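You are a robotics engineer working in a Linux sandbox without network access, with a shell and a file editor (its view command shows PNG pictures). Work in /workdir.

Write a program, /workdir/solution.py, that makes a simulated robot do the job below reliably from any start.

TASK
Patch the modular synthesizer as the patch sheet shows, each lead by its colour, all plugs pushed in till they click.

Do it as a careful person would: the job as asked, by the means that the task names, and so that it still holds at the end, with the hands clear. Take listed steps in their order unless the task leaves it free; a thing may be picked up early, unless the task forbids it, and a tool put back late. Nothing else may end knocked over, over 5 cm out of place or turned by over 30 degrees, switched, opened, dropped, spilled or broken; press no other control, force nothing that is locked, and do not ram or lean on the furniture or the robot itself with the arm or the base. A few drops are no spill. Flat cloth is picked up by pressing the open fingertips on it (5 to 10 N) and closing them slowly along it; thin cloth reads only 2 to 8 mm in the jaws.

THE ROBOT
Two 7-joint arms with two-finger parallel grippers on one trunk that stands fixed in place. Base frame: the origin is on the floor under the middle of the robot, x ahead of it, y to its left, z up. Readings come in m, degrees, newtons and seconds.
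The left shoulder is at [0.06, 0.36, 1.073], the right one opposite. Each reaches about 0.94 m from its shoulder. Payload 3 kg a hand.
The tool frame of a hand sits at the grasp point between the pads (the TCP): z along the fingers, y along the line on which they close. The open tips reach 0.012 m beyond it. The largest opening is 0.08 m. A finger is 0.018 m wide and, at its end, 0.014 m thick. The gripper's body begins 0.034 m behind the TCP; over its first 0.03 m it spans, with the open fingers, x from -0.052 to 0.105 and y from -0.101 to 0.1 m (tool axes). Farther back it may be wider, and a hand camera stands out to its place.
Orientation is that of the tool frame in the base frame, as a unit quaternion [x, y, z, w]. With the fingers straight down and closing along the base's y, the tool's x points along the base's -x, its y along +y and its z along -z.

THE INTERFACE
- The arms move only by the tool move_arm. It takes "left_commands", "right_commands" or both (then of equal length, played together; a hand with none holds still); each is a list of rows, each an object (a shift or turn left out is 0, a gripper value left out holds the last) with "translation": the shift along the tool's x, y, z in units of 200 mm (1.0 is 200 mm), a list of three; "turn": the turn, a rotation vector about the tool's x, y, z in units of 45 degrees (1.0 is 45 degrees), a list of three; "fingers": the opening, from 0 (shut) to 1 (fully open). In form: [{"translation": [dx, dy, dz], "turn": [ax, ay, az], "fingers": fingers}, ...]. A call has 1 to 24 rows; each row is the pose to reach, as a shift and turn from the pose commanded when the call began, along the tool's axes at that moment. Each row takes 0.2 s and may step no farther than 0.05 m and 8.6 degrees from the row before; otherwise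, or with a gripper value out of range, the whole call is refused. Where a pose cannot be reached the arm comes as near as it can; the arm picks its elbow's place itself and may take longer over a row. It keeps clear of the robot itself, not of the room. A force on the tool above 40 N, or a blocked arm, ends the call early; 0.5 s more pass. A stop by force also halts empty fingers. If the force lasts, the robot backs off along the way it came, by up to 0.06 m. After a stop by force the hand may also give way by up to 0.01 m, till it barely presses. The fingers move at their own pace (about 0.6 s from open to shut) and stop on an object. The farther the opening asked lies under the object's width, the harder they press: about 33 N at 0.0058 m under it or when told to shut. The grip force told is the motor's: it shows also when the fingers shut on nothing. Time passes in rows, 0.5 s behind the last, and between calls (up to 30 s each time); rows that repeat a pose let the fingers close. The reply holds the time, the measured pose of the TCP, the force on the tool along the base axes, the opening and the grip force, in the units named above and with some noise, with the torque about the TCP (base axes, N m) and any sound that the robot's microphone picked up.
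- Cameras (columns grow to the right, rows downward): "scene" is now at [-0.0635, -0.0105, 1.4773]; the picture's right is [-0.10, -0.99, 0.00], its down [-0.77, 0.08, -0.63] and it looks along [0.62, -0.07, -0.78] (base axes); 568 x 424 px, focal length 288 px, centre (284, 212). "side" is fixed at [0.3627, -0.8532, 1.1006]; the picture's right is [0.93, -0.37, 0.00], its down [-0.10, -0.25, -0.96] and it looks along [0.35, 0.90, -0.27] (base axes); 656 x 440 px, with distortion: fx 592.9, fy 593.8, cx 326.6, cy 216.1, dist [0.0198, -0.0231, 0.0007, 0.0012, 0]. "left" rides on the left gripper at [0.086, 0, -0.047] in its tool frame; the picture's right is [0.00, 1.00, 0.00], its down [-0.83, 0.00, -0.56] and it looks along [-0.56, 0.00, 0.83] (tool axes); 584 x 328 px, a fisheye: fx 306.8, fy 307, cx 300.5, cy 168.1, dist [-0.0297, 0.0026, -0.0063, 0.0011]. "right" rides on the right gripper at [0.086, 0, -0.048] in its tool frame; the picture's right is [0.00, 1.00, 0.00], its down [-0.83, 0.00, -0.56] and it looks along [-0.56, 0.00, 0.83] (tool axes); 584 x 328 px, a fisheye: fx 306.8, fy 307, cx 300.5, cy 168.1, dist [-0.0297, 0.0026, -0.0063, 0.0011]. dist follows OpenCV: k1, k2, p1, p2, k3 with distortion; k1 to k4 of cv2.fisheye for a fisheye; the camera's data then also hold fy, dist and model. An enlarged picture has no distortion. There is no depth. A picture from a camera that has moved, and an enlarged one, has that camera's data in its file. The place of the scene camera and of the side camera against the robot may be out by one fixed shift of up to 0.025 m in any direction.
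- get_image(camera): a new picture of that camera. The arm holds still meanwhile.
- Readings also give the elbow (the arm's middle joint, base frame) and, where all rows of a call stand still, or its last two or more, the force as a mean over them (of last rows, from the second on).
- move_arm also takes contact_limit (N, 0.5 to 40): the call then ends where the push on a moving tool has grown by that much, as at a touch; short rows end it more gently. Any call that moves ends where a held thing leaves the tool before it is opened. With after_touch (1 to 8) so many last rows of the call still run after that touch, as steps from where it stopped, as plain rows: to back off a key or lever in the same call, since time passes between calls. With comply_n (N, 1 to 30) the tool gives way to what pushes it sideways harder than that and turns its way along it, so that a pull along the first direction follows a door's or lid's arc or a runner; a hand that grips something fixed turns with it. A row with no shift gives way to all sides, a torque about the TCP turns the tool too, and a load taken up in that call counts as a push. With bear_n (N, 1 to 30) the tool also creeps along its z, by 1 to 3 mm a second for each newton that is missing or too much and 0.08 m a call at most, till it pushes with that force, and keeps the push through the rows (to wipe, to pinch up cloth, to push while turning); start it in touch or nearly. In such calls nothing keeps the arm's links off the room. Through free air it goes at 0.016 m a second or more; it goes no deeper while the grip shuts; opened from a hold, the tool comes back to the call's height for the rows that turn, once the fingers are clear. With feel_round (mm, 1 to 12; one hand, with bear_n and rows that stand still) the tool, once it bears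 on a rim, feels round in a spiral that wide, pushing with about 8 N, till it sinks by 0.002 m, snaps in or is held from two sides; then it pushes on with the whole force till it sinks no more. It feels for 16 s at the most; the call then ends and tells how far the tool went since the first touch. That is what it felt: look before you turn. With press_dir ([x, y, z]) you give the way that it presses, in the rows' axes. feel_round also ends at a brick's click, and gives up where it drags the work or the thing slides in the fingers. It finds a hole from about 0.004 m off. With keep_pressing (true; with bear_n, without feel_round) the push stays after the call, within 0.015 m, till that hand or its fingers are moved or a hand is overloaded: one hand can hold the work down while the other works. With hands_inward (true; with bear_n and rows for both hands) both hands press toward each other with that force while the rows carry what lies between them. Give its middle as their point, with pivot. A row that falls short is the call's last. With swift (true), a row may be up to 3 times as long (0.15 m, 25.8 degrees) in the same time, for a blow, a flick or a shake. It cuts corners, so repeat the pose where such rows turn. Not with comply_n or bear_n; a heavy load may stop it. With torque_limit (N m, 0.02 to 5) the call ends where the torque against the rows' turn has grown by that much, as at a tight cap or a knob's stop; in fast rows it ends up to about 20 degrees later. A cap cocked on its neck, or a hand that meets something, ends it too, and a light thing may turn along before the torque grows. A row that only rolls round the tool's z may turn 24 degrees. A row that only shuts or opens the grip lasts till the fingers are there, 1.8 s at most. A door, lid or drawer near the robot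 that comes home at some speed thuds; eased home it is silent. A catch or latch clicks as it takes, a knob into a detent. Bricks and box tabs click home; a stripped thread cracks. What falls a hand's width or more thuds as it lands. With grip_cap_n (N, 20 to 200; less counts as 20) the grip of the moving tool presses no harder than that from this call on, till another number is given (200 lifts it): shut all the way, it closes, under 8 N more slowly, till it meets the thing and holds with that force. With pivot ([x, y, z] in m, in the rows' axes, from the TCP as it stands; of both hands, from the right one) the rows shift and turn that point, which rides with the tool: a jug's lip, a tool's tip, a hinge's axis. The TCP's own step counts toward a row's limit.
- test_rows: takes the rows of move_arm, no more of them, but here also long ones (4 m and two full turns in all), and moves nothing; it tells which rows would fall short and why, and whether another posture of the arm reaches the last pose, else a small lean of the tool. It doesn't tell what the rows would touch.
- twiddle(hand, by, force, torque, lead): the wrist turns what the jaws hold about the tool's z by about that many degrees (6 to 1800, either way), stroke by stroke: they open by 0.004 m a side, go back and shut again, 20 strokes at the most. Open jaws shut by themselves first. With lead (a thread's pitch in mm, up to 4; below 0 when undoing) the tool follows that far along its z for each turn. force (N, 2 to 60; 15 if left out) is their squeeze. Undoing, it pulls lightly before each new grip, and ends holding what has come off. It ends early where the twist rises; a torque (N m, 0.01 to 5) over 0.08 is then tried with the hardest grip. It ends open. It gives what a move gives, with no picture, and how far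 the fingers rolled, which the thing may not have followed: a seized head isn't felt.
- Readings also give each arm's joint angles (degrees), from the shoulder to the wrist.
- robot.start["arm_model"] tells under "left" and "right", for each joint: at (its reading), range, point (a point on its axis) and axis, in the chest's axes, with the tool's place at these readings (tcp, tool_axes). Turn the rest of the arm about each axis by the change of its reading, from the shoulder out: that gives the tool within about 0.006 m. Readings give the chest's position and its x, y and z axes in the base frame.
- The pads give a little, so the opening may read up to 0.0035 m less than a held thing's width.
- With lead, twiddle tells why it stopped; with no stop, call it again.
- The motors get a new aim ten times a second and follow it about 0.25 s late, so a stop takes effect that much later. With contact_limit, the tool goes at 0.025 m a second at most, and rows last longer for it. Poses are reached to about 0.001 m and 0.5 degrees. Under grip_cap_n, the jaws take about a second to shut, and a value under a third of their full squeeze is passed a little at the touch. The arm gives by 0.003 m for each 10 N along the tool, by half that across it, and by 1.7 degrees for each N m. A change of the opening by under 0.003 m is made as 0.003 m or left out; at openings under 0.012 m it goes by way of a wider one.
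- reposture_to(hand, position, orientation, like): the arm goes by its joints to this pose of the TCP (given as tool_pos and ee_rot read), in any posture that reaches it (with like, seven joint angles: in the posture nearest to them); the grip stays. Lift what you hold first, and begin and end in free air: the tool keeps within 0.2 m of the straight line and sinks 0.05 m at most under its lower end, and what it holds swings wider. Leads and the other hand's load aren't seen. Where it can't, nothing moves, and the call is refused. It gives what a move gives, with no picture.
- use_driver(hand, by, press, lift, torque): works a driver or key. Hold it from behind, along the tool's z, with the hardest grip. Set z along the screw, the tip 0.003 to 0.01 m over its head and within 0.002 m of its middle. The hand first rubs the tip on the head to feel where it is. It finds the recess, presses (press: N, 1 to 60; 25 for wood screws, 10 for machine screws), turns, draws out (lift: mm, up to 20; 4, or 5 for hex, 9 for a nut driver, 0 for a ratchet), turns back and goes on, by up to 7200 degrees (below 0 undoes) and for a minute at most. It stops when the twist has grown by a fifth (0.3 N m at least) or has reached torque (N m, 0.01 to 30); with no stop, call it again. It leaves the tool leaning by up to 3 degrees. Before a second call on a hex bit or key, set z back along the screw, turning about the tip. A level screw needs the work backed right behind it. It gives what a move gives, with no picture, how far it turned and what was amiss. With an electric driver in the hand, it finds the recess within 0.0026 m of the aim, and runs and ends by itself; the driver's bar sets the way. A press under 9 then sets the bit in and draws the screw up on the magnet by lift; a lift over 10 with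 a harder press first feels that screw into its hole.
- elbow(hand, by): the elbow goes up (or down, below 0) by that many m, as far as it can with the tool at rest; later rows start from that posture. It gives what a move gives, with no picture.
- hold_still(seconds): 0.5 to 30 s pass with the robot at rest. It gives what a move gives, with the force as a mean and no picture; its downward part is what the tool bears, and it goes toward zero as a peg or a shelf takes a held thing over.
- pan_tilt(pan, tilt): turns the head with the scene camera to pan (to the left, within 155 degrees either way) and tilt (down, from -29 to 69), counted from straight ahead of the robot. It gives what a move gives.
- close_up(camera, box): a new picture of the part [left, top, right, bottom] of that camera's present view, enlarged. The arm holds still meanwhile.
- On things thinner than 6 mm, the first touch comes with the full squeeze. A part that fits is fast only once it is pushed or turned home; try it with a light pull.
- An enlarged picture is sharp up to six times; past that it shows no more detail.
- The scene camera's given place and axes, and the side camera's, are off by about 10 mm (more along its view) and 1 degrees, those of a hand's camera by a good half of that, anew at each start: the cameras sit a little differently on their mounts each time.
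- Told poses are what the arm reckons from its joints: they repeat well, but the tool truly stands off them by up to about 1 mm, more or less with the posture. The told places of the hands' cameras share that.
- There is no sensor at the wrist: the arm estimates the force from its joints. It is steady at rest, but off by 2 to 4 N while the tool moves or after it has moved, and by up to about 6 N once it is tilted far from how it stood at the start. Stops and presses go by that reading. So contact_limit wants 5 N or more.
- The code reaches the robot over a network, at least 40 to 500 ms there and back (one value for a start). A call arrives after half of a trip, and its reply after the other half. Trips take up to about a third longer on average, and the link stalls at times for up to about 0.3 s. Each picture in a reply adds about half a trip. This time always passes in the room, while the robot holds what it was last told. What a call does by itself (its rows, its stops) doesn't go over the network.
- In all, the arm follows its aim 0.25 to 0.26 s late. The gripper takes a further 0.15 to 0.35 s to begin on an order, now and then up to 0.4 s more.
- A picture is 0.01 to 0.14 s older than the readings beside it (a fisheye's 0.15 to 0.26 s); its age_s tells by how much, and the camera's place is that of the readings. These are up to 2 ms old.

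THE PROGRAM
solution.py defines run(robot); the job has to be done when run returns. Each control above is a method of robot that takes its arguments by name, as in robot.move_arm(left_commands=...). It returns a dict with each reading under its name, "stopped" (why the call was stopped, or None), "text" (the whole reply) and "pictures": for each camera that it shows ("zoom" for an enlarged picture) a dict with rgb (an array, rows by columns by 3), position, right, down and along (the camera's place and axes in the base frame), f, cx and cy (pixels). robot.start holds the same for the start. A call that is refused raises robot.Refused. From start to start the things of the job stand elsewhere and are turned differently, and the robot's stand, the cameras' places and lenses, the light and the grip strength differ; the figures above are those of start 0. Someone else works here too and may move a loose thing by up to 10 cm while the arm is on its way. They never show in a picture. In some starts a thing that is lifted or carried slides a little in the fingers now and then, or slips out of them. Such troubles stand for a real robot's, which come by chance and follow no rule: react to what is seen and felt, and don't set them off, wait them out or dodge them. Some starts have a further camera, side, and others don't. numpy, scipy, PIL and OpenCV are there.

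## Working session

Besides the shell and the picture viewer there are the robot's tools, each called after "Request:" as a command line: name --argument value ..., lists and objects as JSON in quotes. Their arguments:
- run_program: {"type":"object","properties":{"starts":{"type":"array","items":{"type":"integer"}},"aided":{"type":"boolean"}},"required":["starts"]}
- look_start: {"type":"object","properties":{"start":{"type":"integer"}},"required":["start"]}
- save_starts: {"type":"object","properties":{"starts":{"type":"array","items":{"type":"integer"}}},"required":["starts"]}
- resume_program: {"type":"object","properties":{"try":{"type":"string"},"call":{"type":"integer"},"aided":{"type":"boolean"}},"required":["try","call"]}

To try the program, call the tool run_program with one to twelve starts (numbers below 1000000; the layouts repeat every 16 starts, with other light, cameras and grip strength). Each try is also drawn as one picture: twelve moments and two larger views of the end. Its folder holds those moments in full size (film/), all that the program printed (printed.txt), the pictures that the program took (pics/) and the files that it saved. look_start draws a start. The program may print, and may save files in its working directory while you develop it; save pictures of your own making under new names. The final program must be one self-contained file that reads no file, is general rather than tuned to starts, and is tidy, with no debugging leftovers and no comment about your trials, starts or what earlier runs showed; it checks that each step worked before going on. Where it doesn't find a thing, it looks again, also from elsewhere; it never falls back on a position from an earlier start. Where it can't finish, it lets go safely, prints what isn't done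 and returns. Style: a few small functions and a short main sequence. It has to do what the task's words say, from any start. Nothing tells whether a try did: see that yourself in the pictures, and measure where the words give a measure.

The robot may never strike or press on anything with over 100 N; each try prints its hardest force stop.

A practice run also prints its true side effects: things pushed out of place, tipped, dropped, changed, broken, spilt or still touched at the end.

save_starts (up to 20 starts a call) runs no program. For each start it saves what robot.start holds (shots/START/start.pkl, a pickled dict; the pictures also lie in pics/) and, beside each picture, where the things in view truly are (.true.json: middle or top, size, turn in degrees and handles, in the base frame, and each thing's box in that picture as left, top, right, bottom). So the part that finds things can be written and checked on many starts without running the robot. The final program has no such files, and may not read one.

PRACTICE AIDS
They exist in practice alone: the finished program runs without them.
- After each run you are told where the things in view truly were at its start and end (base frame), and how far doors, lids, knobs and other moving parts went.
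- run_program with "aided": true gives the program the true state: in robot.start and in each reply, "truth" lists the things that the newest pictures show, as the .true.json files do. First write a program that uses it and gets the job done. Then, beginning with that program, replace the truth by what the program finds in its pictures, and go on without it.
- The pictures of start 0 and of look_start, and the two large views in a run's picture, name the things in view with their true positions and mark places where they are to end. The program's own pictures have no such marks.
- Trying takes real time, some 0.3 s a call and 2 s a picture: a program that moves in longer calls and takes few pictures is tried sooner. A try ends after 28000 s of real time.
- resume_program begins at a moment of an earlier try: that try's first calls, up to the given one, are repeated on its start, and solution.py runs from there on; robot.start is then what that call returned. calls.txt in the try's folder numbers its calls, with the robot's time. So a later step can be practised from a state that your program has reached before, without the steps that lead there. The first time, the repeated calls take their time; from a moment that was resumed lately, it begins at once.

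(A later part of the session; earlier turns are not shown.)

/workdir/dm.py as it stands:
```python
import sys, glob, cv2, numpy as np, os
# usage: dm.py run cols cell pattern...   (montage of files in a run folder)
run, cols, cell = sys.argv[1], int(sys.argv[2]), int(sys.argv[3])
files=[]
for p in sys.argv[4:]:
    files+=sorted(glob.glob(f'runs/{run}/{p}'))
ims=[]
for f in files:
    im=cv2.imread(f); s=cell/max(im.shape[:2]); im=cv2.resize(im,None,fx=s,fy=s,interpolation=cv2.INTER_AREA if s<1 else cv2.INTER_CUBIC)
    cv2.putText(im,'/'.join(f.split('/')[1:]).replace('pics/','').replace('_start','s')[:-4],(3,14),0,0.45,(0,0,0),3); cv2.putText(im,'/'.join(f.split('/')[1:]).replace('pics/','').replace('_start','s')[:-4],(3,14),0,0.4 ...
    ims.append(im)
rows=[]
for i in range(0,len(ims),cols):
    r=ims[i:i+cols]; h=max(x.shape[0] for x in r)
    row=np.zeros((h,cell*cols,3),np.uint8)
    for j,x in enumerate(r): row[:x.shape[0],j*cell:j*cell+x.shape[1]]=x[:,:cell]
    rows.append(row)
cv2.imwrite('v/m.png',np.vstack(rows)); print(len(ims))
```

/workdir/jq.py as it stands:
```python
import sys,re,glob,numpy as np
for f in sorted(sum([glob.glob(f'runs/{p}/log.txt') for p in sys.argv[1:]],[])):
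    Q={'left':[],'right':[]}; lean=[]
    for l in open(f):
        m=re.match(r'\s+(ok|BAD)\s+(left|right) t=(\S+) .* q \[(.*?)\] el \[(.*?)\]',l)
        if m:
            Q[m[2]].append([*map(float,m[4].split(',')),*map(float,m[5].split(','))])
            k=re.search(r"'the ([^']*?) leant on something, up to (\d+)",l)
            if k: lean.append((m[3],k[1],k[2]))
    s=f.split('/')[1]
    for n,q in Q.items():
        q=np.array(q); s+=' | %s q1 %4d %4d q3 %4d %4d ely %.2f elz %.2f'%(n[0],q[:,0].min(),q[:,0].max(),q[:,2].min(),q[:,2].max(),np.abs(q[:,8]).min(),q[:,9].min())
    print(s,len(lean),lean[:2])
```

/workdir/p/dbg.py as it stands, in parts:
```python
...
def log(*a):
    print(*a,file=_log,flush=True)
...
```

Request:
run_program --starts '[18,20,22,24,29,30,16,17,19,21,25,28]'

```text
start 18: the program ran to its end; ended at 1365 s after 835 calls; force stops 0; side effects: none; picture: runs/020_start18/film.png
truly, at the start (base frame, m): yellow patch lead middle [0.634, 0.444, 0.743]; yellow plug middle [0.674, 0.356, 0.745], turned -95.0 degrees; yellow plug middle [0.631, 0.348, 0.745], turned -129.0 degrees; green patch lead middle [0.749, -0.243, 0.743]; green plug middle [0.739, -0.148, 0.745], turned 33.0 degrees; green plug middle [0.783, -0.154, 0.745], turned 133.0 degrees; red patch lead middle [0.757, 0.528, 0.743]; red plug middle [0.799, 0.442, 0.745], turned -128.0 degrees; red plug middle [0.756, 0.433, 0.745], turned -128.0 degrees; blue patch lead middle [0.667, 0.532, 0.743]; blue plug middle [0.691, 0.439, 0.745], turned -139.0 degrees; blue plug middle [0.646, 0.439, 0.746], turned 90.0 degrees; orange patch lead middle [0.678, -0.239, 0.743]; orange plug middle [0.632, -0.155, 0.745], turned 155.0 degrees; orange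 plug middle [0.674, -0.144, 0.745], turned 55.0 degrees; purple patch lead middle [0.629, 0.176, 0.743]
truly, at the end (base frame, m): yellow patch lead middle [0.789, 0.268, 0.818]; yellow plug middle [0.79, 0.275, 0.804], turned 23.0 degrees; yellow plug middle [0.786, 0.191, 0.804], turned -25.0 degrees; green patch lead middle [0.727, 0.11, 0.812]; green plug middle [0.744, 0.066, 0.803], turned -32.0 degrees; green plug middle [0.75, 0.193, 0.804], turned 172.0 degrees; red patch lead middle [0.775, 0.168, 0.822]; red plug middle [0.784, 0.148, 0.804], turned 25.0 degrees; red plug middle [0.788, 0.239, 0.804], turned -44.0 degrees; blue patch lead middle [0.787, 0.228, 0.835]; blue plug middle [0.756, 0.325, 0.804], turned -29.0 degrees; blue plug middle [0.748, 0.15, 0.804], turned 147.0 degrees; orange patch lead middle [0.798, 0.058, 0.825]; orange plug middle [0.782, 0.113, 0.804], turned 178.0 degrees; orange plug middle [0.778, 0.016, 0.804], turned -33.0 degrees; purple patch lead middle [0.801, 0.014, 0.849]
All plugs are in.

start 20: the program ran to its end; ended at 1212 s after 729 calls; force stops 0; side effects: none; picture: runs/020_start20/film.png
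truly, at the start (base frame, m): yellow patch lead middle [0.714, 0.35, 0.743]; yellow plug middle [0.719, 0.254, 0.745], turned -51.0 degrees; yellow plug middle [0.676, 0.262, 0.745], turned -151.0 degrees; green patch lead middle [0.569, -0.333, 0.744]; green plug middle [0.6, -0.242, 0.745], turned 4.0 degrees; green plug middle [0.637, -0.266, 0.745], turned 3.0 degrees; red patch lead middle [0.823, 0.315, 0.743]; red plug middle [0.849, 0.223, 0.745], turned -137.0 degrees; red plug middle [0.805, 0.221, 0.745], turned -137.0 degrees; blue patch lead middle [0.566, 0.244, 0.743]; blue plug middle [0.584, 0.15, 0.745], turned -142.0 degrees; blue plug middle [0.54, 0.152, 0.745], turned -43.0 degrees; orange patch lead middle [0.595, -0.437, 0.743]; orange plug middle [0.584, -0.342, 0.745], turned 113.0 degrees; orange plug middle [0.628, -0.347, 0.745], turned 33.0 degrees; purple patch lead middle [0.638, -0.178, 0.743]
truly, at the end (base frame, m): yellow patch lead middle [0.837, 0.015, 0.832]; yellow plug middle [0.787, 0.064, 0.804], turned -23.0 degrees; yellow plug middle [0.785, -0.02, 0.804], turned 168.0 degrees; green patch lead middle [0.795, -0.081, 0.828]; green plug middle [0.746, -0.147, 0.804], turned 23.0 degrees; green plug middle [0.749, -0.02, 0.804], turned -23.0 degrees; red patch lead middle [0.784, 0.019, 0.826]; red plug middle [0.784, -0.063, 0.804], turned -173.0 degrees; red plug middle [0.787, 0.028, 0.804], turned 22.0 degrees; blue patch lead middle [0.786, 0.024, 0.857]; blue plug middle [0.753, 0.112, 0.804], turned -28.0 degrees; blue plug middle [0.749, -0.063, 0.804], turned 179.0 degrees; orange patch lead middle [0.823, -0.136, 0.822]; orange plug middle [0.783, -0.099, 0.804], turned -180.0 degrees; orange plug middle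 [0.781, -0.196, 0.804], turned 22.0 degrees; purple patch lead middle [0.81, -0.165, 0.82]
All plugs are in.

start 22: the program ran to its end; ended at 1297 s after 797 calls; force stops 0; side effects: none; picture: runs/020_start22/film.png
truly, at the start (base frame, m): yellow patch lead middle [0.686, 0.357, 0.743]; yellow plug middle [0.734, 0.274, 0.745], turned -23.0 degrees; yellow plug middle [0.692, 0.261, 0.745], turned -123.0 degrees; green patch lead middle [0.738, -0.486, 0.756]; green plug middle [0.686, -0.406, 0.746], turned 27.0 degrees; green plug middle [0.735, -0.394, 0.747], turned 5.0 degrees; red patch lead middle [0.901, 0.316, 0.743]; red plug middle [0.885, 0.222, 0.745], turned -163.0 degrees; red plug middle [0.844, 0.239, 0.745], turned -163.0 degrees; blue patch lead middle [0.597, 0.282, 0.743]; blue plug middle [0.651, 0.202, 0.745], turned -119.0 degrees; blue plug middle [0.609, 0.187, 0.745], turned -19.0 degrees; orange patch lead middle [0.621, -0.338, 0.743]; orange plug middle [0.591, -0.247, 0.745], turned 50.0 degrees; orange plug middle [0.635, -0.243, 0.745], turned 45.0 degrees; purple patch lead middle [0.59, -0.177, 0.743]
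truly, at the end (base frame, m): yellow patch lead middle [0.827, 0.033, 0.824]; yellow plug middle [0.778, -0.011, 0.803], turned 106.0 degrees; yellow plug middle [0.783, 0.073, 0.804], turned -23.0 degrees; green patch lead middle [0.749, -0.071, 0.822]; green plug middle [0.735, -0.136, 0.804], turned -162.0 degrees; green plug middle [0.742, -0.009, 0.804], turned -96.0 degrees; red patch lead middle [0.777, -0.017, 0.816]; red plug middle [0.776, -0.054, 0.807], turned 78.0 degrees; red plug middle [0.781, 0.037, 0.804], turned -26.0 degrees; blue patch lead middle [0.782, 0.032, 0.856]; blue plug middle [0.75, 0.123, 0.804], turned -30.0 degrees; blue plug middle [0.74, -0.052, 0.804], turned 179.0 degrees; orange patch lead middle [0.765, -0.169, 0.839]; orange plug middle [0.768, -0.186, 0.804], turned -31.0 degrees; orange plug middle [0.773, -0.09, 0.804], turned 157.0 degrees; purple patch lead middle [0.78, -0.118, 0.83]
All plugs are in.

start 24: the program ran to its end; ended at 1448 s after 876 calls; force stops 0; side effects: none; picture: runs/020_start24/film.png
truly, at the start (base frame, m): yellow patch lead middle [0.706, 0.427, 0.744]; yellow plug middle [0.705, 0.332, 0.746], turned 56.0 degrees; yellow plug middle [0.662, 0.341, 0.745], turned -32.0 degrees; green patch lead middle [0.661, -0.267, 0.743]; green plug middle [0.674, -0.172, 0.745], turned 19.0 degrees; green plug middle [0.715, -0.188, 0.745], turned 118.0 degrees; red patch lead middle [0.777, 0.518, 0.743]; red plug middle [0.807, 0.427, 0.745], turned -136.0 degrees; red plug middle [0.763, 0.423, 0.745], turned -135.0 degrees; blue patch lead middle [0.715, 0.347, 0.743]; blue plug middle [0.702, 0.251, 0.745], turned -57.0 degrees; blue plug middle [0.662, 0.27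, 0.745], turned -60.0 degrees; orange patch lead middle [0.546, -0.239, 0.743]; orange plug middle [0.557, -0.143, 0.745], turned 120.0 degrees; orange plug middle [0.598, -0.158, 0.745], turned 20.0 degrees; purple patch lead middle [0.613, 0.071, 0.743]
truly, at the end (base frame, m): yellow patch lead middle [0.78, 0.212, 0.818]; yellow plug middle [0.798, 0.153, 0.804], turned 161.0 degrees; yellow plug middle [0.799, 0.237, 0.804], turned 29.0 degrees; green patch lead middle [0.769, 0.073, 0.823]; green plug middle [0.762, 0.154, 0.804], turned 115.0 degrees; green plug middle [0.762, 0.027, 0.804], turned -26.0 degrees; red patch lead middle [0.795, 0.169, 0.827]; red plug middle [0.798, 0.11, 0.804], turned -173.0 degrees; red plug middle [0.799, 0.201, 0.804], turned -26.0 degrees; blue patch lead middle [0.799, 0.202, 0.83]; blue plug middle [0.762, 0.111, 0.803], turned 68.0 degrees; blue plug middle [0.763, 0.286, 0.804], turned -22.0 degrees; orange patch lead middle [0.794, -0.007, 0.818]; orange plug middle [0.798, 0.074, 0.804], turned 40.0 degrees; orange plug middle [0.797, -0.022, 0.804], turned -26.0 degrees; purple patch lead middle [0.829, -0.007, 0.829]
All plugs are in.

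start 29: the program ran to its end; ended at 1470 s after 922 calls; force stops 0; side effects: none; picture: runs/020_start29/film.png
truly, at the start (base frame, m): yellow patch lead middle [0.715, 0.458, 0.743]; yellow plug middle [0.71, 0.363, 0.745], turned -56.0 degrees; yellow plug middle [0.668, 0.375, 0.745], turned -156.0 degrees; green patch lead middle [0.71, -0.336, 0.743]; green plug middle [0.679, -0.245, 0.745], turned 46.0 degrees; green plug middle [0.723, -0.24, 0.745], turned 146.0 degrees; red patch lead middle [0.866, 0.43, 0.743]; red plug middle [0.836, 0.339, 0.745], turned -171.0 degrees; red plug middle [0.799, 0.362, 0.745], turned -171.0 degrees; blue patch lead middle [0.642, 0.404, 0.743]; blue plug middle [0.637, 0.308, 0.745], turned -156.0 degrees; blue plug middle [0.595, 0.321, 0.745], turned -56.0 degrees; orange patch lead middle [0.538, -0.304, 0.743]; orange plug middle [0.558, -0.21, 0.745], turned 115.0 degrees; orange plug middle [0.597, -0.229, 0.745], turned 15.0 degrees; purple patch lead middle [0.641, 0.058, 0.743]
truly, at the end (base frame, m): yellow patch lead middle [0.756, 0.165, 0.82]; yellow plug middle [0.774, 0.105, 0.804], turned -174.0 degrees; yellow plug middle [0.783, 0.189, 0.804], turned 16.0 degrees; green patch lead middle [0.776, 0.036, 0.839]; green plug middle [0.724, -0.017, 0.803], turned 19.0 degrees; green plug middle [0.738, 0.109, 0.804], turned -54.0 degrees; red patch lead middle [0.778, 0.148, 0.834]; red plug middle [0.769, 0.062, 0.804], turned -175.0 degrees; red plug middle [0.779, 0.153, 0.804], turned 21.0 degrees; blue patch lead middle [0.751, 0.154, 0.829]; blue plug middle [0.733, 0.066, 0.803], turned 86.0 degrees; blue plug middle [0.752, 0.24, 0.804], turned -31.0 degrees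; orange patch lead middle [0.755, -0.049, 0.819]; orange plug middle [0.755, -0.069, 0.803], turned -31.0 degrees; orange plug middle [0.765, 0.027, 0.804], turned 171.0 degrees; purple patch lead middle [0.766, -0.012, 0.825]
All plugs are in.

start 30: the program ran to its end; ended at 1255 s after 711 calls; force stops 0; side effects: none; picture: runs/020_start30/film.png
truly, at the start (base frame, m): yellow patch lead middle [0.596, 0.18, 0.744]; yellow plug middle [0.592, 0.084, 0.745], turned -165.0 degrees; yellow plug middle [0.55, 0.097, 0.745], turned -166.0 degrees; green patch lead middle [0.633, -0.364, 0.743]; green plug middle [0.606, -0.272, 0.745], turned 43.0 degrees; green plug middle [0.65, -0.269, 0.745], turned 143.0 degrees; red patch lead middle [0.781, 0.35, 0.743]; red plug middle [0.804, 0.257, 0.745], turned -139.0 degrees; red plug middle [0.76, 0.256, 0.745], turned -139.0 degrees; blue patch lead middle [0.599, 0.282, 0.743]; blue plug middle [0.638, 0.194, 0.745], turned -30.0 degrees; blue plug middle [0.594, 0.186, 0.745], turned -46.0 degrees; orange patch lead middle [0.582, -0.431, 0.743]; orange plug middle [0.548, -0.342, 0.745], turned 147.0 degrees; orange plug middle [0.592, -0.336, 0.745], turned 47.0 degrees; purple patch lead middle [0.614, -0.09, 0.743]
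truly, at the end (base frame, m): yellow patch lead middle [0.822, 0.04, 0.842]; yellow plug middle [0.778, 0.079, 0.804], turned 18.0 degrees; yellow plug middle [0.776, -0.005, 0.804], turned -19.0 degrees; green patch lead middle [0.777, -0.072, 0.829]; green plug middle [0.737, -0.131, 0.804], turned 24.0 degrees; green plug middle [0.74, -0.004, 0.804], turned -92.0 degrees; red patch lead middle [0.771, 0.034, 0.826]; red plug middle [0.775, -0.048, 0.804], turned -172.0 degrees; red plug middle [0.777, 0.043, 0.804], turned 22.0 degrees; blue patch lead middle [0.775, 0.039, 0.859]; blue plug middle [0.743, 0.128, 0.804], turned -28.0 degrees; blue plug middle [0.739, -0.047, 0.804], turned -179.0 degrees; orange patch lead middle [0.763, -0.168, 0.822]; orange plug middle [0.774, -0.084, 0.804], turned 5.0 degrees; orange plug middle [0.772, -0.18, 0.804], turned -33.0 degrees; purple patch lead middle [0.77, -0.13, 0.817]
All plugs are in.

start 16: the program ran to its end; ended at 1368 s after 719 calls; force stops 0; side effects: none; picture: runs/020_start16/film.png
truly, at the start (base frame, m): yellow patch lead middle [0.679, 0.228, 0.743]; yellow plug middle [0.656, 0.135, 0.745], turned -68.0 degrees; yellow plug middle [0.617, 0.155, 0.745], turned -167.0 degrees; green patch lead middle [0.573, -0.277, 0.743]; green plug middle [0.593, -0.183, 0.745], turned 15.0 degrees; green plug middle [0.633, -0.202, 0.745], turned 5.0 degrees; red patch lead middle [0.886, 0.368, 0.743]; red plug middle [0.891, 0.272, 0.745], turned -150.0 degrees; red plug middle [0.847, 0.28, 0.745], turned -150.0 degrees; blue patch lead middle [0.638, 0.398, 0.743]; blue plug middle [0.67, 0.308, 0.745], turned -134.0 degrees; blue plug middle [0.626, 0.303,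 0.745], turned -34.0 degrees; orange patch lead middle [0.663, -0.365, 0.743]; orange plug middle [0.606, -0.288, 0.745], turned 62.0 degrees; orange plug middle [0.645, -0.27, 0.745], turned 64.0 degrees; purple patch lead middle [0.635, -0.101, 0.743]
truly, at the end (base frame, m): yellow patch lead middle [0.763, 0.103, 0.82]; yellow plug middle [0.793, 0.053, 0.804], turned -171.0 degrees; yellow plug middle [0.786, 0.137, 0.804], turned 31.0 degrees; green patch lead middle [0.809, -0.007, 0.833]; green plug middle [0.757, 0.05, 0.803], turned -173.0 degrees; green plug middle [0.768, -0.077, 0.804], turned 29.0 degrees; red patch lead middle [0.776, 0.09, 0.826]; red plug middle [0.796, 0.01, 0.804], turned 129.0 degrees; red plug middle [0.789, 0.101, 0.804], turned 32.0 degrees; blue patch lead middle [0.793, 0.098, 0.832]; blue plug middle [0.761, 0.007, 0.804], turned 60.0 degrees; blue plug middle [0.746, 0.182, 0.804], turned -18.0 degrees; orange patch lead middle [0.842, -0.059, 0.821]; orange plug middle [0.799, -0.026, 0.804], turned -175.0 degrees; orange plug middle [0.808, -0.121, 0.804], turned 28.0 degrees; purple patch lead middle [0.834, -0.086, 0.82]
All plugs are in.

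start 17: the program ran to its end; ended at 3102 s after 1819 calls; force stops 1, the hardest at 40 N; side effects: none; picture: runs/020_start17/film.png
truly, at the start (base frame, m): yellow patch lead middle [0.651, 0.321, 0.743]; yellow plug middle [0.636, 0.226, 0.745], turned -63.0 degrees; yellow plug middle [0.595, 0.243, 0.745], turned -162.0 degrees; green patch lead middle [0.644, -0.185, 0.745]; green plug middle [0.572, -0.116, 0.745], turned 180.0 degrees; green plug middle [0.614, -0.103, 0.745], turned 161.0 degrees; red patch lead middle [0.888, 0.413, 0.743]; red plug middle [0.866, 0.32, 0.745], turned -167.0 degrees; red plug middle [0.827, 0.34, 0.745], turned -167.0 degrees; blue patch lead middle [0.588, 0.455, 0.743]; blue plug middle [0.609, 0.362, 0.745], turned -141.0 degrees; blue plug middle [0.565, 0.362, 0.745], turned -41.0 degrees; orange patch lead middle [0.582, -0.303, 0.743]; orange plug middle [0.61, -0.211, 0.745], turned 110.0 degrees; orange plug middle [0.648, -0.233, 0.745], turned -8.0 degrees; purple patch lead middle [0.651, 0.054, 0.743]
truly, at the end (base frame, m): yellow patch lead middle [0.606, 0.083, 0.817]; yellow plug middle [0.656, 0.034, 0.804], turned -120.0 degrees; yellow plug middle [0.619, 0.109, 0.804], turned 52.0 degrees; green patch lead middle [0.689, -0.005, 0.84]; green plug middle [0.68, -0.096, 0.804], turned 51.0 degrees; green plug middle [0.624, 0.018, 0.804], turned -3.0 degrees; red patch lead middle [0.565, 0.089, 0.791]; red plug middle [0.485, 0.07, 0.714], turned -165.0 degrees; red plug middle [0.635, 0.077, 0.804], turned -43.0 degrees; blue patch lead middle [0.542, 0.131, 0.776]; blue plug middle [0.566, 0.137, 0.804], turned 149.0 degrees; blue plug middle [0.52, 0.13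, 0.658], turned 122.0 degrees; orange patch lead middle [0.752, -0.054, 0.828]; orange plug middle [0.691, -0.037, 0.804], turned -149.0 degrees; orange plug middle [0.733, -0.123, 0.804], turned 45.0 degrees; purple patch lead middle [0.745, -0.082, 0.821]
Not done: blue to FILTER CV, red to FILTER IN

start 19: the program ran to its end; ended at 1124 s after 708 calls; force stops 1, the hardest at 40 N; side effects: none; picture: runs/020_start19/film.png
truly, at the start (base frame, m): yellow patch lead middle [0.638, 0.265, 0.743]; yellow plug middle [0.63, 0.172, 0.745], turned -49.0 degrees; yellow plug middle [0.587, 0.182, 0.745], turned -156.0 degrees; green patch lead middle [0.613, -0.315, 0.743]; green plug middle [0.611, -0.218, 0.745], turned 28.0 degrees; green plug middle [0.654, -0.228, 0.745], turned 128.0 degrees; red patch lead middle [0.787, 0.37, 0.743]; red plug middle [0.791, 0.275, 0.745], turned -151.0 degrees; red plug middle [0.748, 0.283, 0.745], turned -151.0 degrees; blue patch lead middle [0.629, 0.36, 0.743]; blue plug middle [0.606, 0.267, 0.745], turned -68.0 degrees; blue plug middle [0.567, 0.288, 0.745], turned -68.0 degrees; orange patch lead middle [0.673, -0.414, 0.743]; orange plug middle [0.647, -0.322, 0.745], turned 142.0 degrees; orange plug middle [0.691, -0.32, 0.745], turned 43.0 degrees; purple patch lead middle [0.526, -0.023, 0.743]
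truly, at the end (base frame, m): yellow patch lead middle [0.737, 0.117, 0.823]; yellow plug middle [0.76, 0.053, 0.804], turned -142.0 degrees; yellow plug middle [0.763, 0.137, 0.804], turned 22.0 degrees; green patch lead middle [0.768, -0.008, 0.849]; green plug middle [0.724, 0.055, 0.804], turned 118.0 degrees; green plug middle [0.72, -0.072, 0.804], turned 25.0 degrees; red patch lead middle [0.757, 0.085, 0.841]; red plug middle [0.758, 0.01, 0.804], turned -176.0 degrees; red plug middle [0.761, 0.101, 0.804], turned 23.0 degrees; blue patch lead middle [0.762, 0.094, 0.848]; blue plug middle [0.728, 0.187, 0.804], turned -29.0 degrees; blue plug middle [0.723, 0.012, 0.804], turned -176.0 degrees; orange patch lead middle [0.797, -0.063, 0.821]; orange plug middle [0.757, -0.025, 0.803], turned 178.0 degrees; orange plug middle [0.754, -0.122, 0.804], turned 22.0 degrees; purple patch lead middle [0.783, -0.089, 0.82]
All plugs are in.

start 21: the program ran to its end; ended at 1630 s after 966 calls; force stops 0; side effects: none; picture: runs/020_start21/film.png
truly, at the start (base frame, m): yellow patch lead middle [0.674, 0.384, 0.743]; yellow plug middle [0.723, 0.302, 0.745], turned -22.0 degrees; yellow plug middle [0.681, 0.288, 0.745], turned -122.0 degrees; green patch lead middle [0.75, -0.395, 0.743]; green plug middle [0.679, -0.331, 0.745], turned 75.0 degrees; green plug middle [0.715, -0.306, 0.745], turned 175.0 degrees; red patch lead middle [0.853, 0.399, 0.743]; red plug middle [0.861, 0.304, 0.745], turned -149.0 degrees; red plug middle [0.818, 0.311, 0.745], turned -148.0 degrees; blue patch lead middle [0.549, 0.313, 0.743]; blue plug middle [0.622, 0.252, 0.745], turned -103.0 degrees; blue plug middle [0.587, 0.225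, 0.745], turned -3.0 degrees; orange patch lead middle [0.586, -0.301, 0.743]; orange plug middle [0.582, -0.205, 0.745], turned 135.0 degrees; orange plug middle [0.626, -0.214, 0.745], turned 29.0 degrees; purple patch lead middle [0.594, -0.121, 0.743]
truly, at the end (base frame, m): yellow patch lead middle [0.791, 0.081, 0.82]; yellow plug middle [0.75, 0.048, 0.804], turned 16.0 degrees; yellow plug middle [0.739, 0.131, 0.804], turned -14.0 degrees; green patch lead middle [0.751, -0.038, 0.826]; green plug middle [0.731, -0.083, 0.804], turned 33.0 degrees; green plug middle [0.715, 0.043, 0.804], turned -172.0 degrees; red patch lead middle [0.73, 0.075, 0.824]; red plug middle [0.756, 0.005, 0.804], turned -157.0 degrees; red plug middle [0.744, 0.096, 0.804], turned 33.0 degrees; blue patch lead middle [0.751, 0.093, 0.841]; blue plug middle [0.72, 0.001, 0.804], turned 45.0 degrees; blue plug middle [0.697, 0.174, 0.804], turned -17.0 degrees; orange patch lead middle [0.765, -0.103, 0.817]; orange plug middle [0.773, -0.126, 0.804], turned -15.0 degrees; orange plug middle [0.76, -0.03, 0.804], turned 167.0 degrees; purple patch lead middle [0.752, -0.068, 0.818]
All plugs are in.

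start 25: the program ran to its end; ended at 1263 s after 824 calls; force stops 0; side effects: none; picture: runs/020_start25/film.png
truly, at the start (base frame, m): yellow patch lead middle [0.713, 0.365, 0.743]; yellow plug middle [0.69, 0.272, 0.745], turned -68.0 degrees; yellow plug middle [0.651, 0.292, 0.745], turned -171.0 degrees; green patch lead middle [0.637, -0.193, 0.743]; green plug middle [0.576, -0.119, 0.745], turned 67.0 degrees; green plug middle [0.615, -0.1, 0.745], turned 171.0 degrees; red patch lead middle [0.795, 0.474, 0.743]; red plug middle [0.842, 0.391, 0.745], turned -124.0 degrees; red plug middle [0.799, 0.378, 0.745], turned -124.0 degrees; blue patch lead middle [0.682, 0.455, 0.743]; blue plug middle [0.714, 0.364, 0.746], turned 96.0 degrees; blue plug middle [0.67, 0.36, 0.745], turned -12.0 degrees; orange patch lead middle [0.687, -0.294, 0.743]; orange plug middle [0.614, -0.231, 0.745], turned 177.0 degrees; orange plug middle [0.651, -0.207, 0.746], turned -61.0 degrees; purple patch lead middle [0.704, -0.039, 0.743]
truly, at the end (base frame, m): yellow patch lead middle [0.837, 0.157, 0.82]; yellow plug middle [0.793, 0.128, 0.804], turned 10.0 degrees; yellow plug middle [0.792, 0.212, 0.804], turned -12.0 degrees; green patch lead middle [0.808, 0.055, 0.841]; green plug middle [0.757, 0.128, 0.804], turned -158.0 degrees; green plug middle [0.76, 0.0, 0.804], turned 26.0 degrees; red patch lead middle [0.776, 0.129, 0.822]; red plug middle [0.794, 0.085, 0.804], turned 178.0 degrees; red plug middle [0.793, 0.176, 0.803], turned -29.0 degrees; blue patch lead middle [0.797, 0.175, 0.845]; blue plug middle [0.758, 0.085, 0.804], turned 40.0 degrees; blue plug middle [0.755, 0.26, 0.804], turned 150.0 degrees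; orange patch lead middle [0.794, -0.037, 0.815]; orange plug middle [0.796, -0.047, 0.804], turned -31.0 degrees; orange plug middle [0.795, 0.049, 0.804], turned 173.0 degrees; purple patch lead middle [0.806, -0.01, 0.819]
All plugs are in.

start 28: the program ran to its end; ended at 1404 s after 824 calls; force stops 0; side effects: none; picture: runs/020_start28/film.png
truly, at the start (base frame, m): yellow patch lead middle [0.745, 0.433, 0.744]; yellow plug middle [0.734, 0.339, 0.746], turned 41.0 degrees; yellow plug middle [0.693, 0.35, 0.745], turned -41.0 degrees; green patch lead middle [0.721, -0.383, 0.744]; green plug middle [0.701, -0.289, 0.746], turned -130.0 degrees; green plug middle [0.744, -0.29, 0.745], turned 170.0 degrees; red patch lead middle [0.79, 0.461, 0.744]; red plug middle [0.818, 0.364, 0.745], turned -165.0 degrees; red plug middle [0.778, 0.372, 0.745], turned -159.0 degrees; blue patch lead middle [0.603, 0.395, 0.743]; blue plug middle [0.624, 0.302, 0.745], turned -141.0 degrees; blue plug middle [0.58, 0.302, 0.745], turned -41.0 degrees; orange patch lead middle [0.689, -0.373, 0.743]; orange plug middle [0.612, -0.316, 0.745], turned 177.0 degrees; orange plug middle [0.645, -0.287, 0.745], turned -178.0 degrees; purple patch lead middle [0.596, 0.013, 0.743]
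truly, at the end (base frame, m): yellow patch lead middle [0.819, 0.126, 0.82]; yellow plug middle [0.772, 0.104, 0.803], turned -1.0 degrees; yellow plug middle [0.781, 0.188, 0.804], turned -29.0 degrees; green patch lead middle [0.774, 0.026, 0.852]; green plug middle [0.721, -0.018, 0.804], turned -162.0 degrees; green plug middle [0.736, 0.109, 0.803], turned 3.0 degrees; red patch lead middle [0.816, 0.107, 0.853]; red plug middle [0.777, 0.152, 0.804], turned 17.0 degrees; red plug middle [0.767, 0.062, 0.804], turned -30.0 degrees; blue patch lead middle [0.783, 0.147, 0.845]; blue plug middle [0.731, 0.066, 0.804], turned 2.0 degrees; blue plug middle [0.751, 0.24, 0.804], turned -31.0 degrees; orange patch lead middle [0.739, -0.054, 0.823]; orange plug middle [0.762, 0.026, 0.804], turned 51.0 degrees; orange plug middle [0.751, -0.07, 0.804], turned -33.0 degrees; purple patch lead middle [0.78, -0.035, 0.82]
All plugs are in.
```

```bash
cd /workdir && cat > tr.sh <<'EOF'
# troubles and oddities only
for r in "$@"; do for d in runs/$r; do echo "## ${d#runs/}"; python3 - $d/log.txt <<'PY'
import sys,re
L=open(sys.argv[1]).read().split('\n'); blocks=[]
for l in L:
    if l.startswith('====='): blocks.append([l])
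    elif blocks: blocks[-1].append(l)
for b in blocks:
    n=lambda k:sum(l.startswith(k) for l in b)
    tr=[l for l in b if l.startswith('TROUBLE')]; bad=[l for l in b if l.startswith('    BAD')]
    sc=[l.split()[1] for l in b if l.startswith('scene') and 'trouble' in l]
    gaps=[l.split()[1] for l in b if l.startswith('gap')]
    jk=[l for l in b if l.startswith('jack') and 'False' in l]
    gr=[l.split()[1] for l in b if l.startswith('grasp')]
    if tr or bad or n('poke')>5 or n('push')>2 or n('search')>1 or jk or n('note') or (gaps and float(gaps[-1])>0.6):
        print(b[0][6:],'| s',n('search'),'g',*gr,'poke',n('poke'),'gap',*gaps,'bad',len(bad),'hidden'*len(jk),*[l[5:].replace('np.float64','') for l in b if l.startswith('note')],*[t[8:].upper() for t in tr],*sc)
PY
done; done
EOF
sh tr.sh '020_*' | cut -c1-260; python3 jq.py '020_*'
```

```text
## 020_start16
## 020_start17
red VCO RAMP 0 350.8 | s 1 g 11.3 16.5 poke 11 gap 8.9 bad 0  tracked 0.0005 [5, 5] 0.18 THE PLUG IS NOT IN THE FINGERS 41
red VCO RAMP 0 1240.5 | s 4 g poke 0 gap bad 0  there is no way to take the plug there is no way to take the plug tracked 0.0003 [3, 1] 0.09 NO LOOSE RED PLUG CAN BE TAKEN 111
red FILTER IN 1 1307.2 | s 0 g poke 8 gap -7.7 -13.7 -13.8 -12.4 -13.3 -16.4 -6.0 -10.7 -13.5 -12.7 -11.9 -13.2 bad 1 hiddenhiddenhiddenhidden sweep (0, 1) -37.5 sweep ((-1.0), 0) 30.0 sweep (0, -1) -30.0 tracked 0.0028 [3, 1] 0.54 unseen {'VCO RAMP'} THE PLUG
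red FILTER IN 0 1708.2 | s 1 g 6.3 51.1 poke 0 gap bad 0  tracked 0.0024 [2, 1] 0.31 THE PLUG IS NOT IN THE FINGERS 155
red FILTER IN 0 1797.3 | s 1 g 6.3 52.6 poke 0 gap bad 0  tracked 0.0026 [2, 1] 0.26 THE PLUG IS NOT IN THE FINGERS 162
red FILTER IN 0 1887.6 | s 1 g 6.3 53.3 poke 0 gap bad 0  tracked 0.0028 [2, 1] 0.14 THE PLUG IS NOT IN THE FINGERS 169
red FILTER IN 0 2014.9 | s 1 g 6.3 43.4 poke 0 gap bad 0  tracked 0.0026 [3, 1] 0.87 THE PLUG IS NOT IN THE FINGERS 184
red FILTER IN 0 2104.3 | s 1 g 6.3 52.5 poke 0 gap bad 0  tracked 0.0024 [3, 1] 0.57 THE PLUG IS NOT IN THE FINGERS 191
red FILTER IN 0 2192.5 | s 1 g 6.3 48.6 poke 0 gap bad 0  tracked 0.0028 [3, 1] 0.11 THE PLUG IS NOT IN THE FINGERS 198
red FILTER IN 0 2281.7 | s 1 g 6.3 48.9 poke 0 gap bad 0  tracked 0.0029 [3, 1] 0.16 THE PLUG IS NOT IN THE FINGERS 205
red FILTER IN 0 2364.9 | s 1 g 6.3 48.8 poke 0 gap bad 0  tracked 0.0027 [3, 1] 0.33 THE PLUG IS NOT IN THE FINGERS 210
blue LFO TRIANGLE 0 2447.2 | s 1 g 42.3 47.8 poke 0 gap bad 0  tracked 0.0027 [3, 1] 0.13 unseen {'LFO TRIANGLE'} THE PLUG IS NOT IN THE FINGERS 215
blue LFO TRIANGLE 0 2536.5 | s 1 g 23.3 43.4 poke 0 gap bad 1  tracked 0.0025 [3, 1] 0.17 THE PLUG DID NOT GET THERE 222
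blue LFO TRIANGLE 0 2617.7 | s 1 g 9.0 9.8 poke 0 gap bad 0  tracked 0.0029 [3, 1] 0.28 IT FOUND NO WAY THERE; NOTHING MOVED 227
blue FILTER CV 0 2798.9 | s 4 g 8.0 poke 0 gap bad 0  the plug is not where it was seen tracked 0.0026 [3, 1] 0.14 NO LOOSE BLUE PLUG CAN BE TAKEN 238
blue FILTER CV 0 2968.4 | s 4 g 6.9 12.1 poke 0 gap bad 1  the plug is not where it was seen the plug is not where it was seen tracked 0.0027 [2, 1] 0.08 NO LOOSE BLUE PLUG CAN BE TAKEN 252
## 020_start18
pink VCA OUT 0 121.4 | s 2 g 7.1 8.7 4.9 poke 2 gap -0.6 bad 0  the plug is not where it was seen
red VCO RAMP 0 372.1 | s 1 g 2.2 7.3 poke 4 gap 2.0 1.5 1.4 -1.0 bad 0  sweep (0, 1) -37.5
blue FILTER CV 0 1190.3 | s 1 g 0.5 2.4 poke 6 gap 2.7 3.0 2.5 2.7 0.9 1.4 -1.0 bad 0  sweep (0, 1) 0.0 sweep (1, 0) -30
## 020_start19
yellow VCO PITCH 0 183.2 | s 1 g 1.9 1.9 poke 2 gap -0.4 bad 1 
## 020_start20
## 020_start21
purple ENV OUT 0 787.4 | s 1 g 2.4 1.9 poke 10 gap 5.3 2.6 2.7 4.4 2.2 2.0 2.9 2.5 2.3 2.4 1.9 1.9 bad 0  sweep (0, 1) 0.0 sweep (-1, 0) 30 sweep (0, -1) -30 tracked 0.0005 [5, 2] 0.16 THE PLUG DID NOT GO IN 83
purple ENV OUT 0 1065.4 | s 1 g 8.1 8.4 poke 6 gap 5.1 2.2 2.0 2.4 2.2 2.0 0.4 bad 0  sweep (0, 1) 0.0 sweep (-1, 0) 30
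green KEYS GATE 0 1305.7 | s 1 g 3.8 1.7 poke 4 gap 2.1 1.6 1.8 -0.6 bad 0  sweep (0, 1) 0.0
## 020_start22
red FILTER IN 0 448.4 | s 1 g 9.9 4.6 poke 4 gap 2.3 2.4 2.1 4.7 2.2 -0.0 bad 0 hidden sweep (0, 1) 0.0
blue FILTER CV 0 1143.5 | s 1 g 5.0 2.7 poke 4 gap 4.7 2.4 2.0 -0.5 bad 0 hidden sweep (0, 1) 0.0
## 020_start24
pink MAIN IN 0 39.9 | s 1 g 7.7 8.0 poke 0 gap bad 0  tracked 0.0015 [8, 7] 0.32 THE OTHER HAND MISSED THE PIN 4
yellow VCO PITCH 0 312.4 | s 1 g 6.7 10.4 poke 0 gap bad 1  tracked 0.0014 [8, 5] 0.31 THE FINGERS LANDED ON SOMETHING 23
yellow VCO PITCH 0 378.9 | s 1 g 6.7 9.0 poke 2 gap -0.4 bad 1 
red FILTER IN 0 610.7 | s 1 g 12.5 12.1 poke 2 gap -0.5 bad 1 
orange VCA IN 0 685.3 | s 1 g 6.3 7.0 poke 2 gap 3.9 -0.4 bad 1 
purple ENV OUT 0 933.5 | s 1 g 14.1 6.7 poke 6 gap 4.3 2.2 2.1 2.4 2.3 2.4 -0.2 bad 0  sweep (0, 1) 0.0 sweep (1, 0) -30
## 020_start25
purple VCA CV 0 638.0 | s 1 g 5.9 5.8 poke 4 gap 6.0 2.8 -1.0 bad 0 
purple ENV OUT 0 735.2 | s 1 g 7.0 5.5 poke 9 gap 4.5 2.9 4.1 5.6 4.7 5.7 5.6 2.1 1.7 -0.5 bad 0 hiddenhiddenhidden sweep (0, 1) 0.0 sweep (-1, 0) 30 sweep (0, -1) -30
## 020_start28
pink VCA OUT 0 120.6 | s 1 g 12.0 12.6 poke 4 gap -0.5 bad 1 
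red VCO RAMP 0 369.8 | s 4 g 5.0 5.0 5.8 6.6 poke 0 gap bad 0  the plug is not where it was seen the plug is not where it was seen tracked 0.0005 [6, 5] 0.3 THE PLUG IS NOT IN THE FINGERS 33
red VCO RAMP 0 482.3 | s 1 g 12.0 13.7 poke 0 gap bad 1  tracked 0.0005 [6, 5] 0.2 THE FINGERS LANDED ON SOMETHING 38
red VCO RAMP 0 550.8 | s 1 g 12.0 13.9 poke 2 gap -0.5 bad 1 
## 020_start29
purple ENV OUT 0 730.7 | s 1 g 4.6 3.1 poke 11 gap 2.1 2.0 2.1 3.9 2.1 2.2 2.7 2.9 1.3 2.6 2.5 1.9 bad 0  sweep (0, 1) 0.0 sweep (-1, 0) 30 sweep (0, -1) -30 tracked 0.0004 [5, 2] 0.2 THE PLUG DID NOT GO IN 83
purple ENV OUT 0 996.9 | s 1 g 9.3 9.1 poke 6 gap 2.0 2.5 2.1 -0.6 bad 0  sweep (0, 1) 0.0
## 020_start30
orange VCA IN 0 535.1 | s 1 g 5.4 9.2 poke 2 gap -0.9 bad 1 
020_start16 | l q1  -18   35 q3  -16   62 ely 0.20 elz 1.11 | r q1  -10   68 q3  -40   37 ely 0.14 elz 1.12 0 []
020_start17 | l q1  -21  150 q3 -118   50 ely 0.04 elz 1.09 | r q1  -17  100 q3  -73   43 ely 0.10 elz 1.11 0 []
020_start18 | l q1  -26   43 q3  -12   46 ely 0.17 elz 1.17 | r q1  -26   40 q3  -12   61 ely 0.17 elz 1.11 0 []
020_start19 | l q1  -16   36 q3   -8   52 ely 0.21 elz 1.20 | r q1  -18  128 q3 -106   44 ely 0.08 elz 1.11 0 []
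020_start20 | l q1  -28   31 q3  -12   57 ely 0.21 elz 1.14 | r q1  -25   36 q3  -15   56 ely 0.19 elz 1.18 0 []
020_start21 | l q1  -12   46 q3  -15   54 ely 0.18 elz 1.12 | r q1  -14   37 q3  -17   40 ely 0.21 elz 1.12 0 []
020_start22 | l q1  -26   33 q3  -18   55 ely 0.23 elz 1.11 | r q1  -24   38 q3  -13   60 ely 0.19 elz 1.18 0 []
020_start24 | l q1  -32   49 q3  -16   59 ely 0.15 elz 1.15 | r q1  -25   58 q3  -31   58 ely 0.13 elz 1.15 0 []
020_start25 | l q1  -20   38 q3  -15   57 ely 0.15 elz 1.13 | r q1  -31   43 q3  -18   62 ely 0.18 elz 1.11 0 []
020_start28 | l q1  -21   31 q3  -17   37 ely 0.22 elz 1.21 | r q1  -15   47 q3  -24   43 ely 0.17 elz 1.15 0 []
020_start29 | l q1  -11   30 q3  -13   37 ely 0.22 elz 1.12 | r q1  -16   43 q3  -19   43 ely 0.17 elz 1.15 0 []
020_start30 | l q1  -15   37 q3  -12   34 ely 0.20 elz 1.18 | r q1  -31  100 q3  -86   52 ely 0.08 elz 1.11 0 []
```

```bash
cd /workdir && cat > blk.sh <<'EOF'
# blk.sh run 'header regex' [all]
awk -v p="^===== $2" '$0~/^=====/{on=($0~p)} on' runs/$1/log.txt | grep -v '^state' | sed "s/'hardest press[^]]*//; s/ el \[[^]]*\]//" | { if [ -z "$3" ]; then grep -v '^    ok'; else cat; fi; } | cut -c1-${W:-200}
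EOF
sh blk.sh 020_start17 'red VCO RAMP 0 350'; sh blk.sh 020_start19 'yellow VCO PITCH' all | grep -B3 -A2 BAD; python3 dm.py 020_start17 4 400 'd02[89]*' 'd03[0-2]*' 'd03[89]*' 'd04[0-4]*'
```

```text
===== red VCO RAMP 0 350.8
search red [(1.1, [-0.11, 0.031, -0.048], -114), (1.07, [-0.093, 0.071, -0.048], -114), (0.66, [-0.083, 0.064, -0.048], -124), (0.66, [-0.1, 0.023, -0.048], -124)]
grasp 11.3 left [0.8274 0.3418 0.7548] [ 78. -15.   0.]
show 27 pick 0.87 [-0.113  0.032 -0.051] -117.7144 [0.063 0.052 0.997]
show 28 pick 0.853 [-0.113  0.032 -0.052] -117.1524 [0.003 0.033 0.999]
grasp 16.5 left [0.8278 0.3409 0.7548] [ 75. -15.   0.]
short by -0.00018050388820745056
spot -0.075
show 29 held 0.772 [ 9.1 -0.4 11.8] 74.9 [22.6 -0.1 15.4] 0.0101 [0.543 0.14 ]
show 30 held 0.815 [ 9.9 -0.5 18.7] 24.5 [15.7 -0.4 31.4] 0.0101 [ 0.4   -0.146]
jack VCO RAMP True 3 [0.1799 0.0392 0.2404]
show 31 held 0.623 [ 7.4  0.4 15.7] 24.8 [13.3  0.3 28.4] 0.0101 [0. 0.]
poke 0 0 [ 0.0874  0.9885 -0.628 ] [-4.2  1.1  7.2]
show 32 held 0.416 [ 6.3  0.3 13.2] 24.9 [12.2  0.4 25.9] 0.0101 [0. 0.]
poke 0 -1.5 [ 0.0142  0.6142 -1.4058] [0.7 1.8 6.1]
poke 0 -1.5 [-0.0789  0.6507 -2.8058] [-1.1  2.1 11.8]
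show 33 held 0.416 [ 6.6 -0.  13.1] 25.0 [12.5 -0.  25.8] 0.0101 [0. 0.]
poke 0 1.5 [1.0135 3.8264 4.8453] [-8.1  0.1 18.1]
show 34 held 0.428 [ 6.6  0.2 13. ] 25.1 [12.5  0.3 25.7] 0.0101 [0. 0.]
poke 0 -3 [ 0.188  -0.6369  6.2398] [-2.4  6.6 20.6]
show 35 held 0.318 [ 6.4  0.2 13.5] 25.2 [12.4  0.2 26.2] 0.0101 [0. 0.]
poke 1.3 -0.7 [1.7989 1.7257 5.0222] [-4.5  5.1 19.4]
show 36 held 0.441 [ 7.   0.4 14.3] 25.3 [13.   0.6 27. ] 0.0101 [0. 0.]
poke -1.3 -0.7 [-0.6015  0.4049  3.5446] [-6.   2.6 14.9]
show 37 held 0.722 [ 9.   0.5 18.4] 25.6 [15.1  0.5 31. ] 0.0101 [0. 0.]
poke 1.3 0.9 [ 1.904   2.1476 -0.5283] [-1.5  2.   6.2]
show 38 held 0.56 [ 9.2  0.2 18.8] 25.9 [15.3  0.2 31.3] 0.0101 [0. 0.]
poke -1.3 0.9 [-0.3892  1.9899 -0.9689] [0.6 0.7 5.2]
show 39 held 0.498 [ 9.5  0.4 19.4] 26.0 [15.6  0.3 32. ] 0.0101 [0. 0.]
poke 0 3 [ 0.3062  4.9157 -2.483 ] [2.2 2.5 3.3]
poke 0 3 [ 0.2506  5.7109 -4.4835] [1.8 3.8 6.4]
push False [ 0.0126 -0.1996 -6.2841] [-4.5  5.6 24.2]
show 40 held 0.324 [ 9.   0.5 18.3] 26.1 [15.1  0.6 30.9] 0.0101 [0. 0.]
gap 8.9 [-0.4  1.   0.8]
TROUBLE the plug is not in the fingers
scene 41 trouble
note tracked 0.0005 [5, 5] 0.18
inspect 42 VCO RAMP 0 {'VCO RAMP': None}
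inspect 43 FILTER IN 0 {'FILTER IN': inf}
inspect 44 VCO RAMP 35 {'VCO RAMP': None}
inspect 45 VCO RAMP -35 {'VCO RAMP': -2.0, 'FILTER IN': inf}
    ok  left t=200.5 at [0.5874, 0.1847, 0.7661] F [2.2, -0.2, 0.2] w 0.02 q [19, 33, 0, 124, 11, 23, 86]  [77.0, -4.0, 0.0]
    ok  left t=201.9 at [0.5872, 0.1843, 0.7526] F [0.5, 0.4, 4.9] w 0.0198 q [19, 35, 0, 123, 11, 22, 86]  [77.0, -4.0, 0.0]
short by 0.0008972590770064404
    BAD left t=203.1 at [0.5881, 0.1843, 0.7526] F [1.3, 0.4, 1.2] w 0.0101 q [19, 35, 0, 123, 11, 22, 86] ['stops so far: 1, the hardest at 40 N', 'stopped in row 1 (left hand): the force on the tool
spot -0.06
    ok  left t=206.4 at [0.593, 0.1834, 1.0723] F [2.2, 0.1, -0.7] w 0.0099 q [13, 4, -2, 115, 27, 66, 72] ['stops so far: 1, the hardest at 40 N'] [73.0, -25.0, 0.0]
12
```

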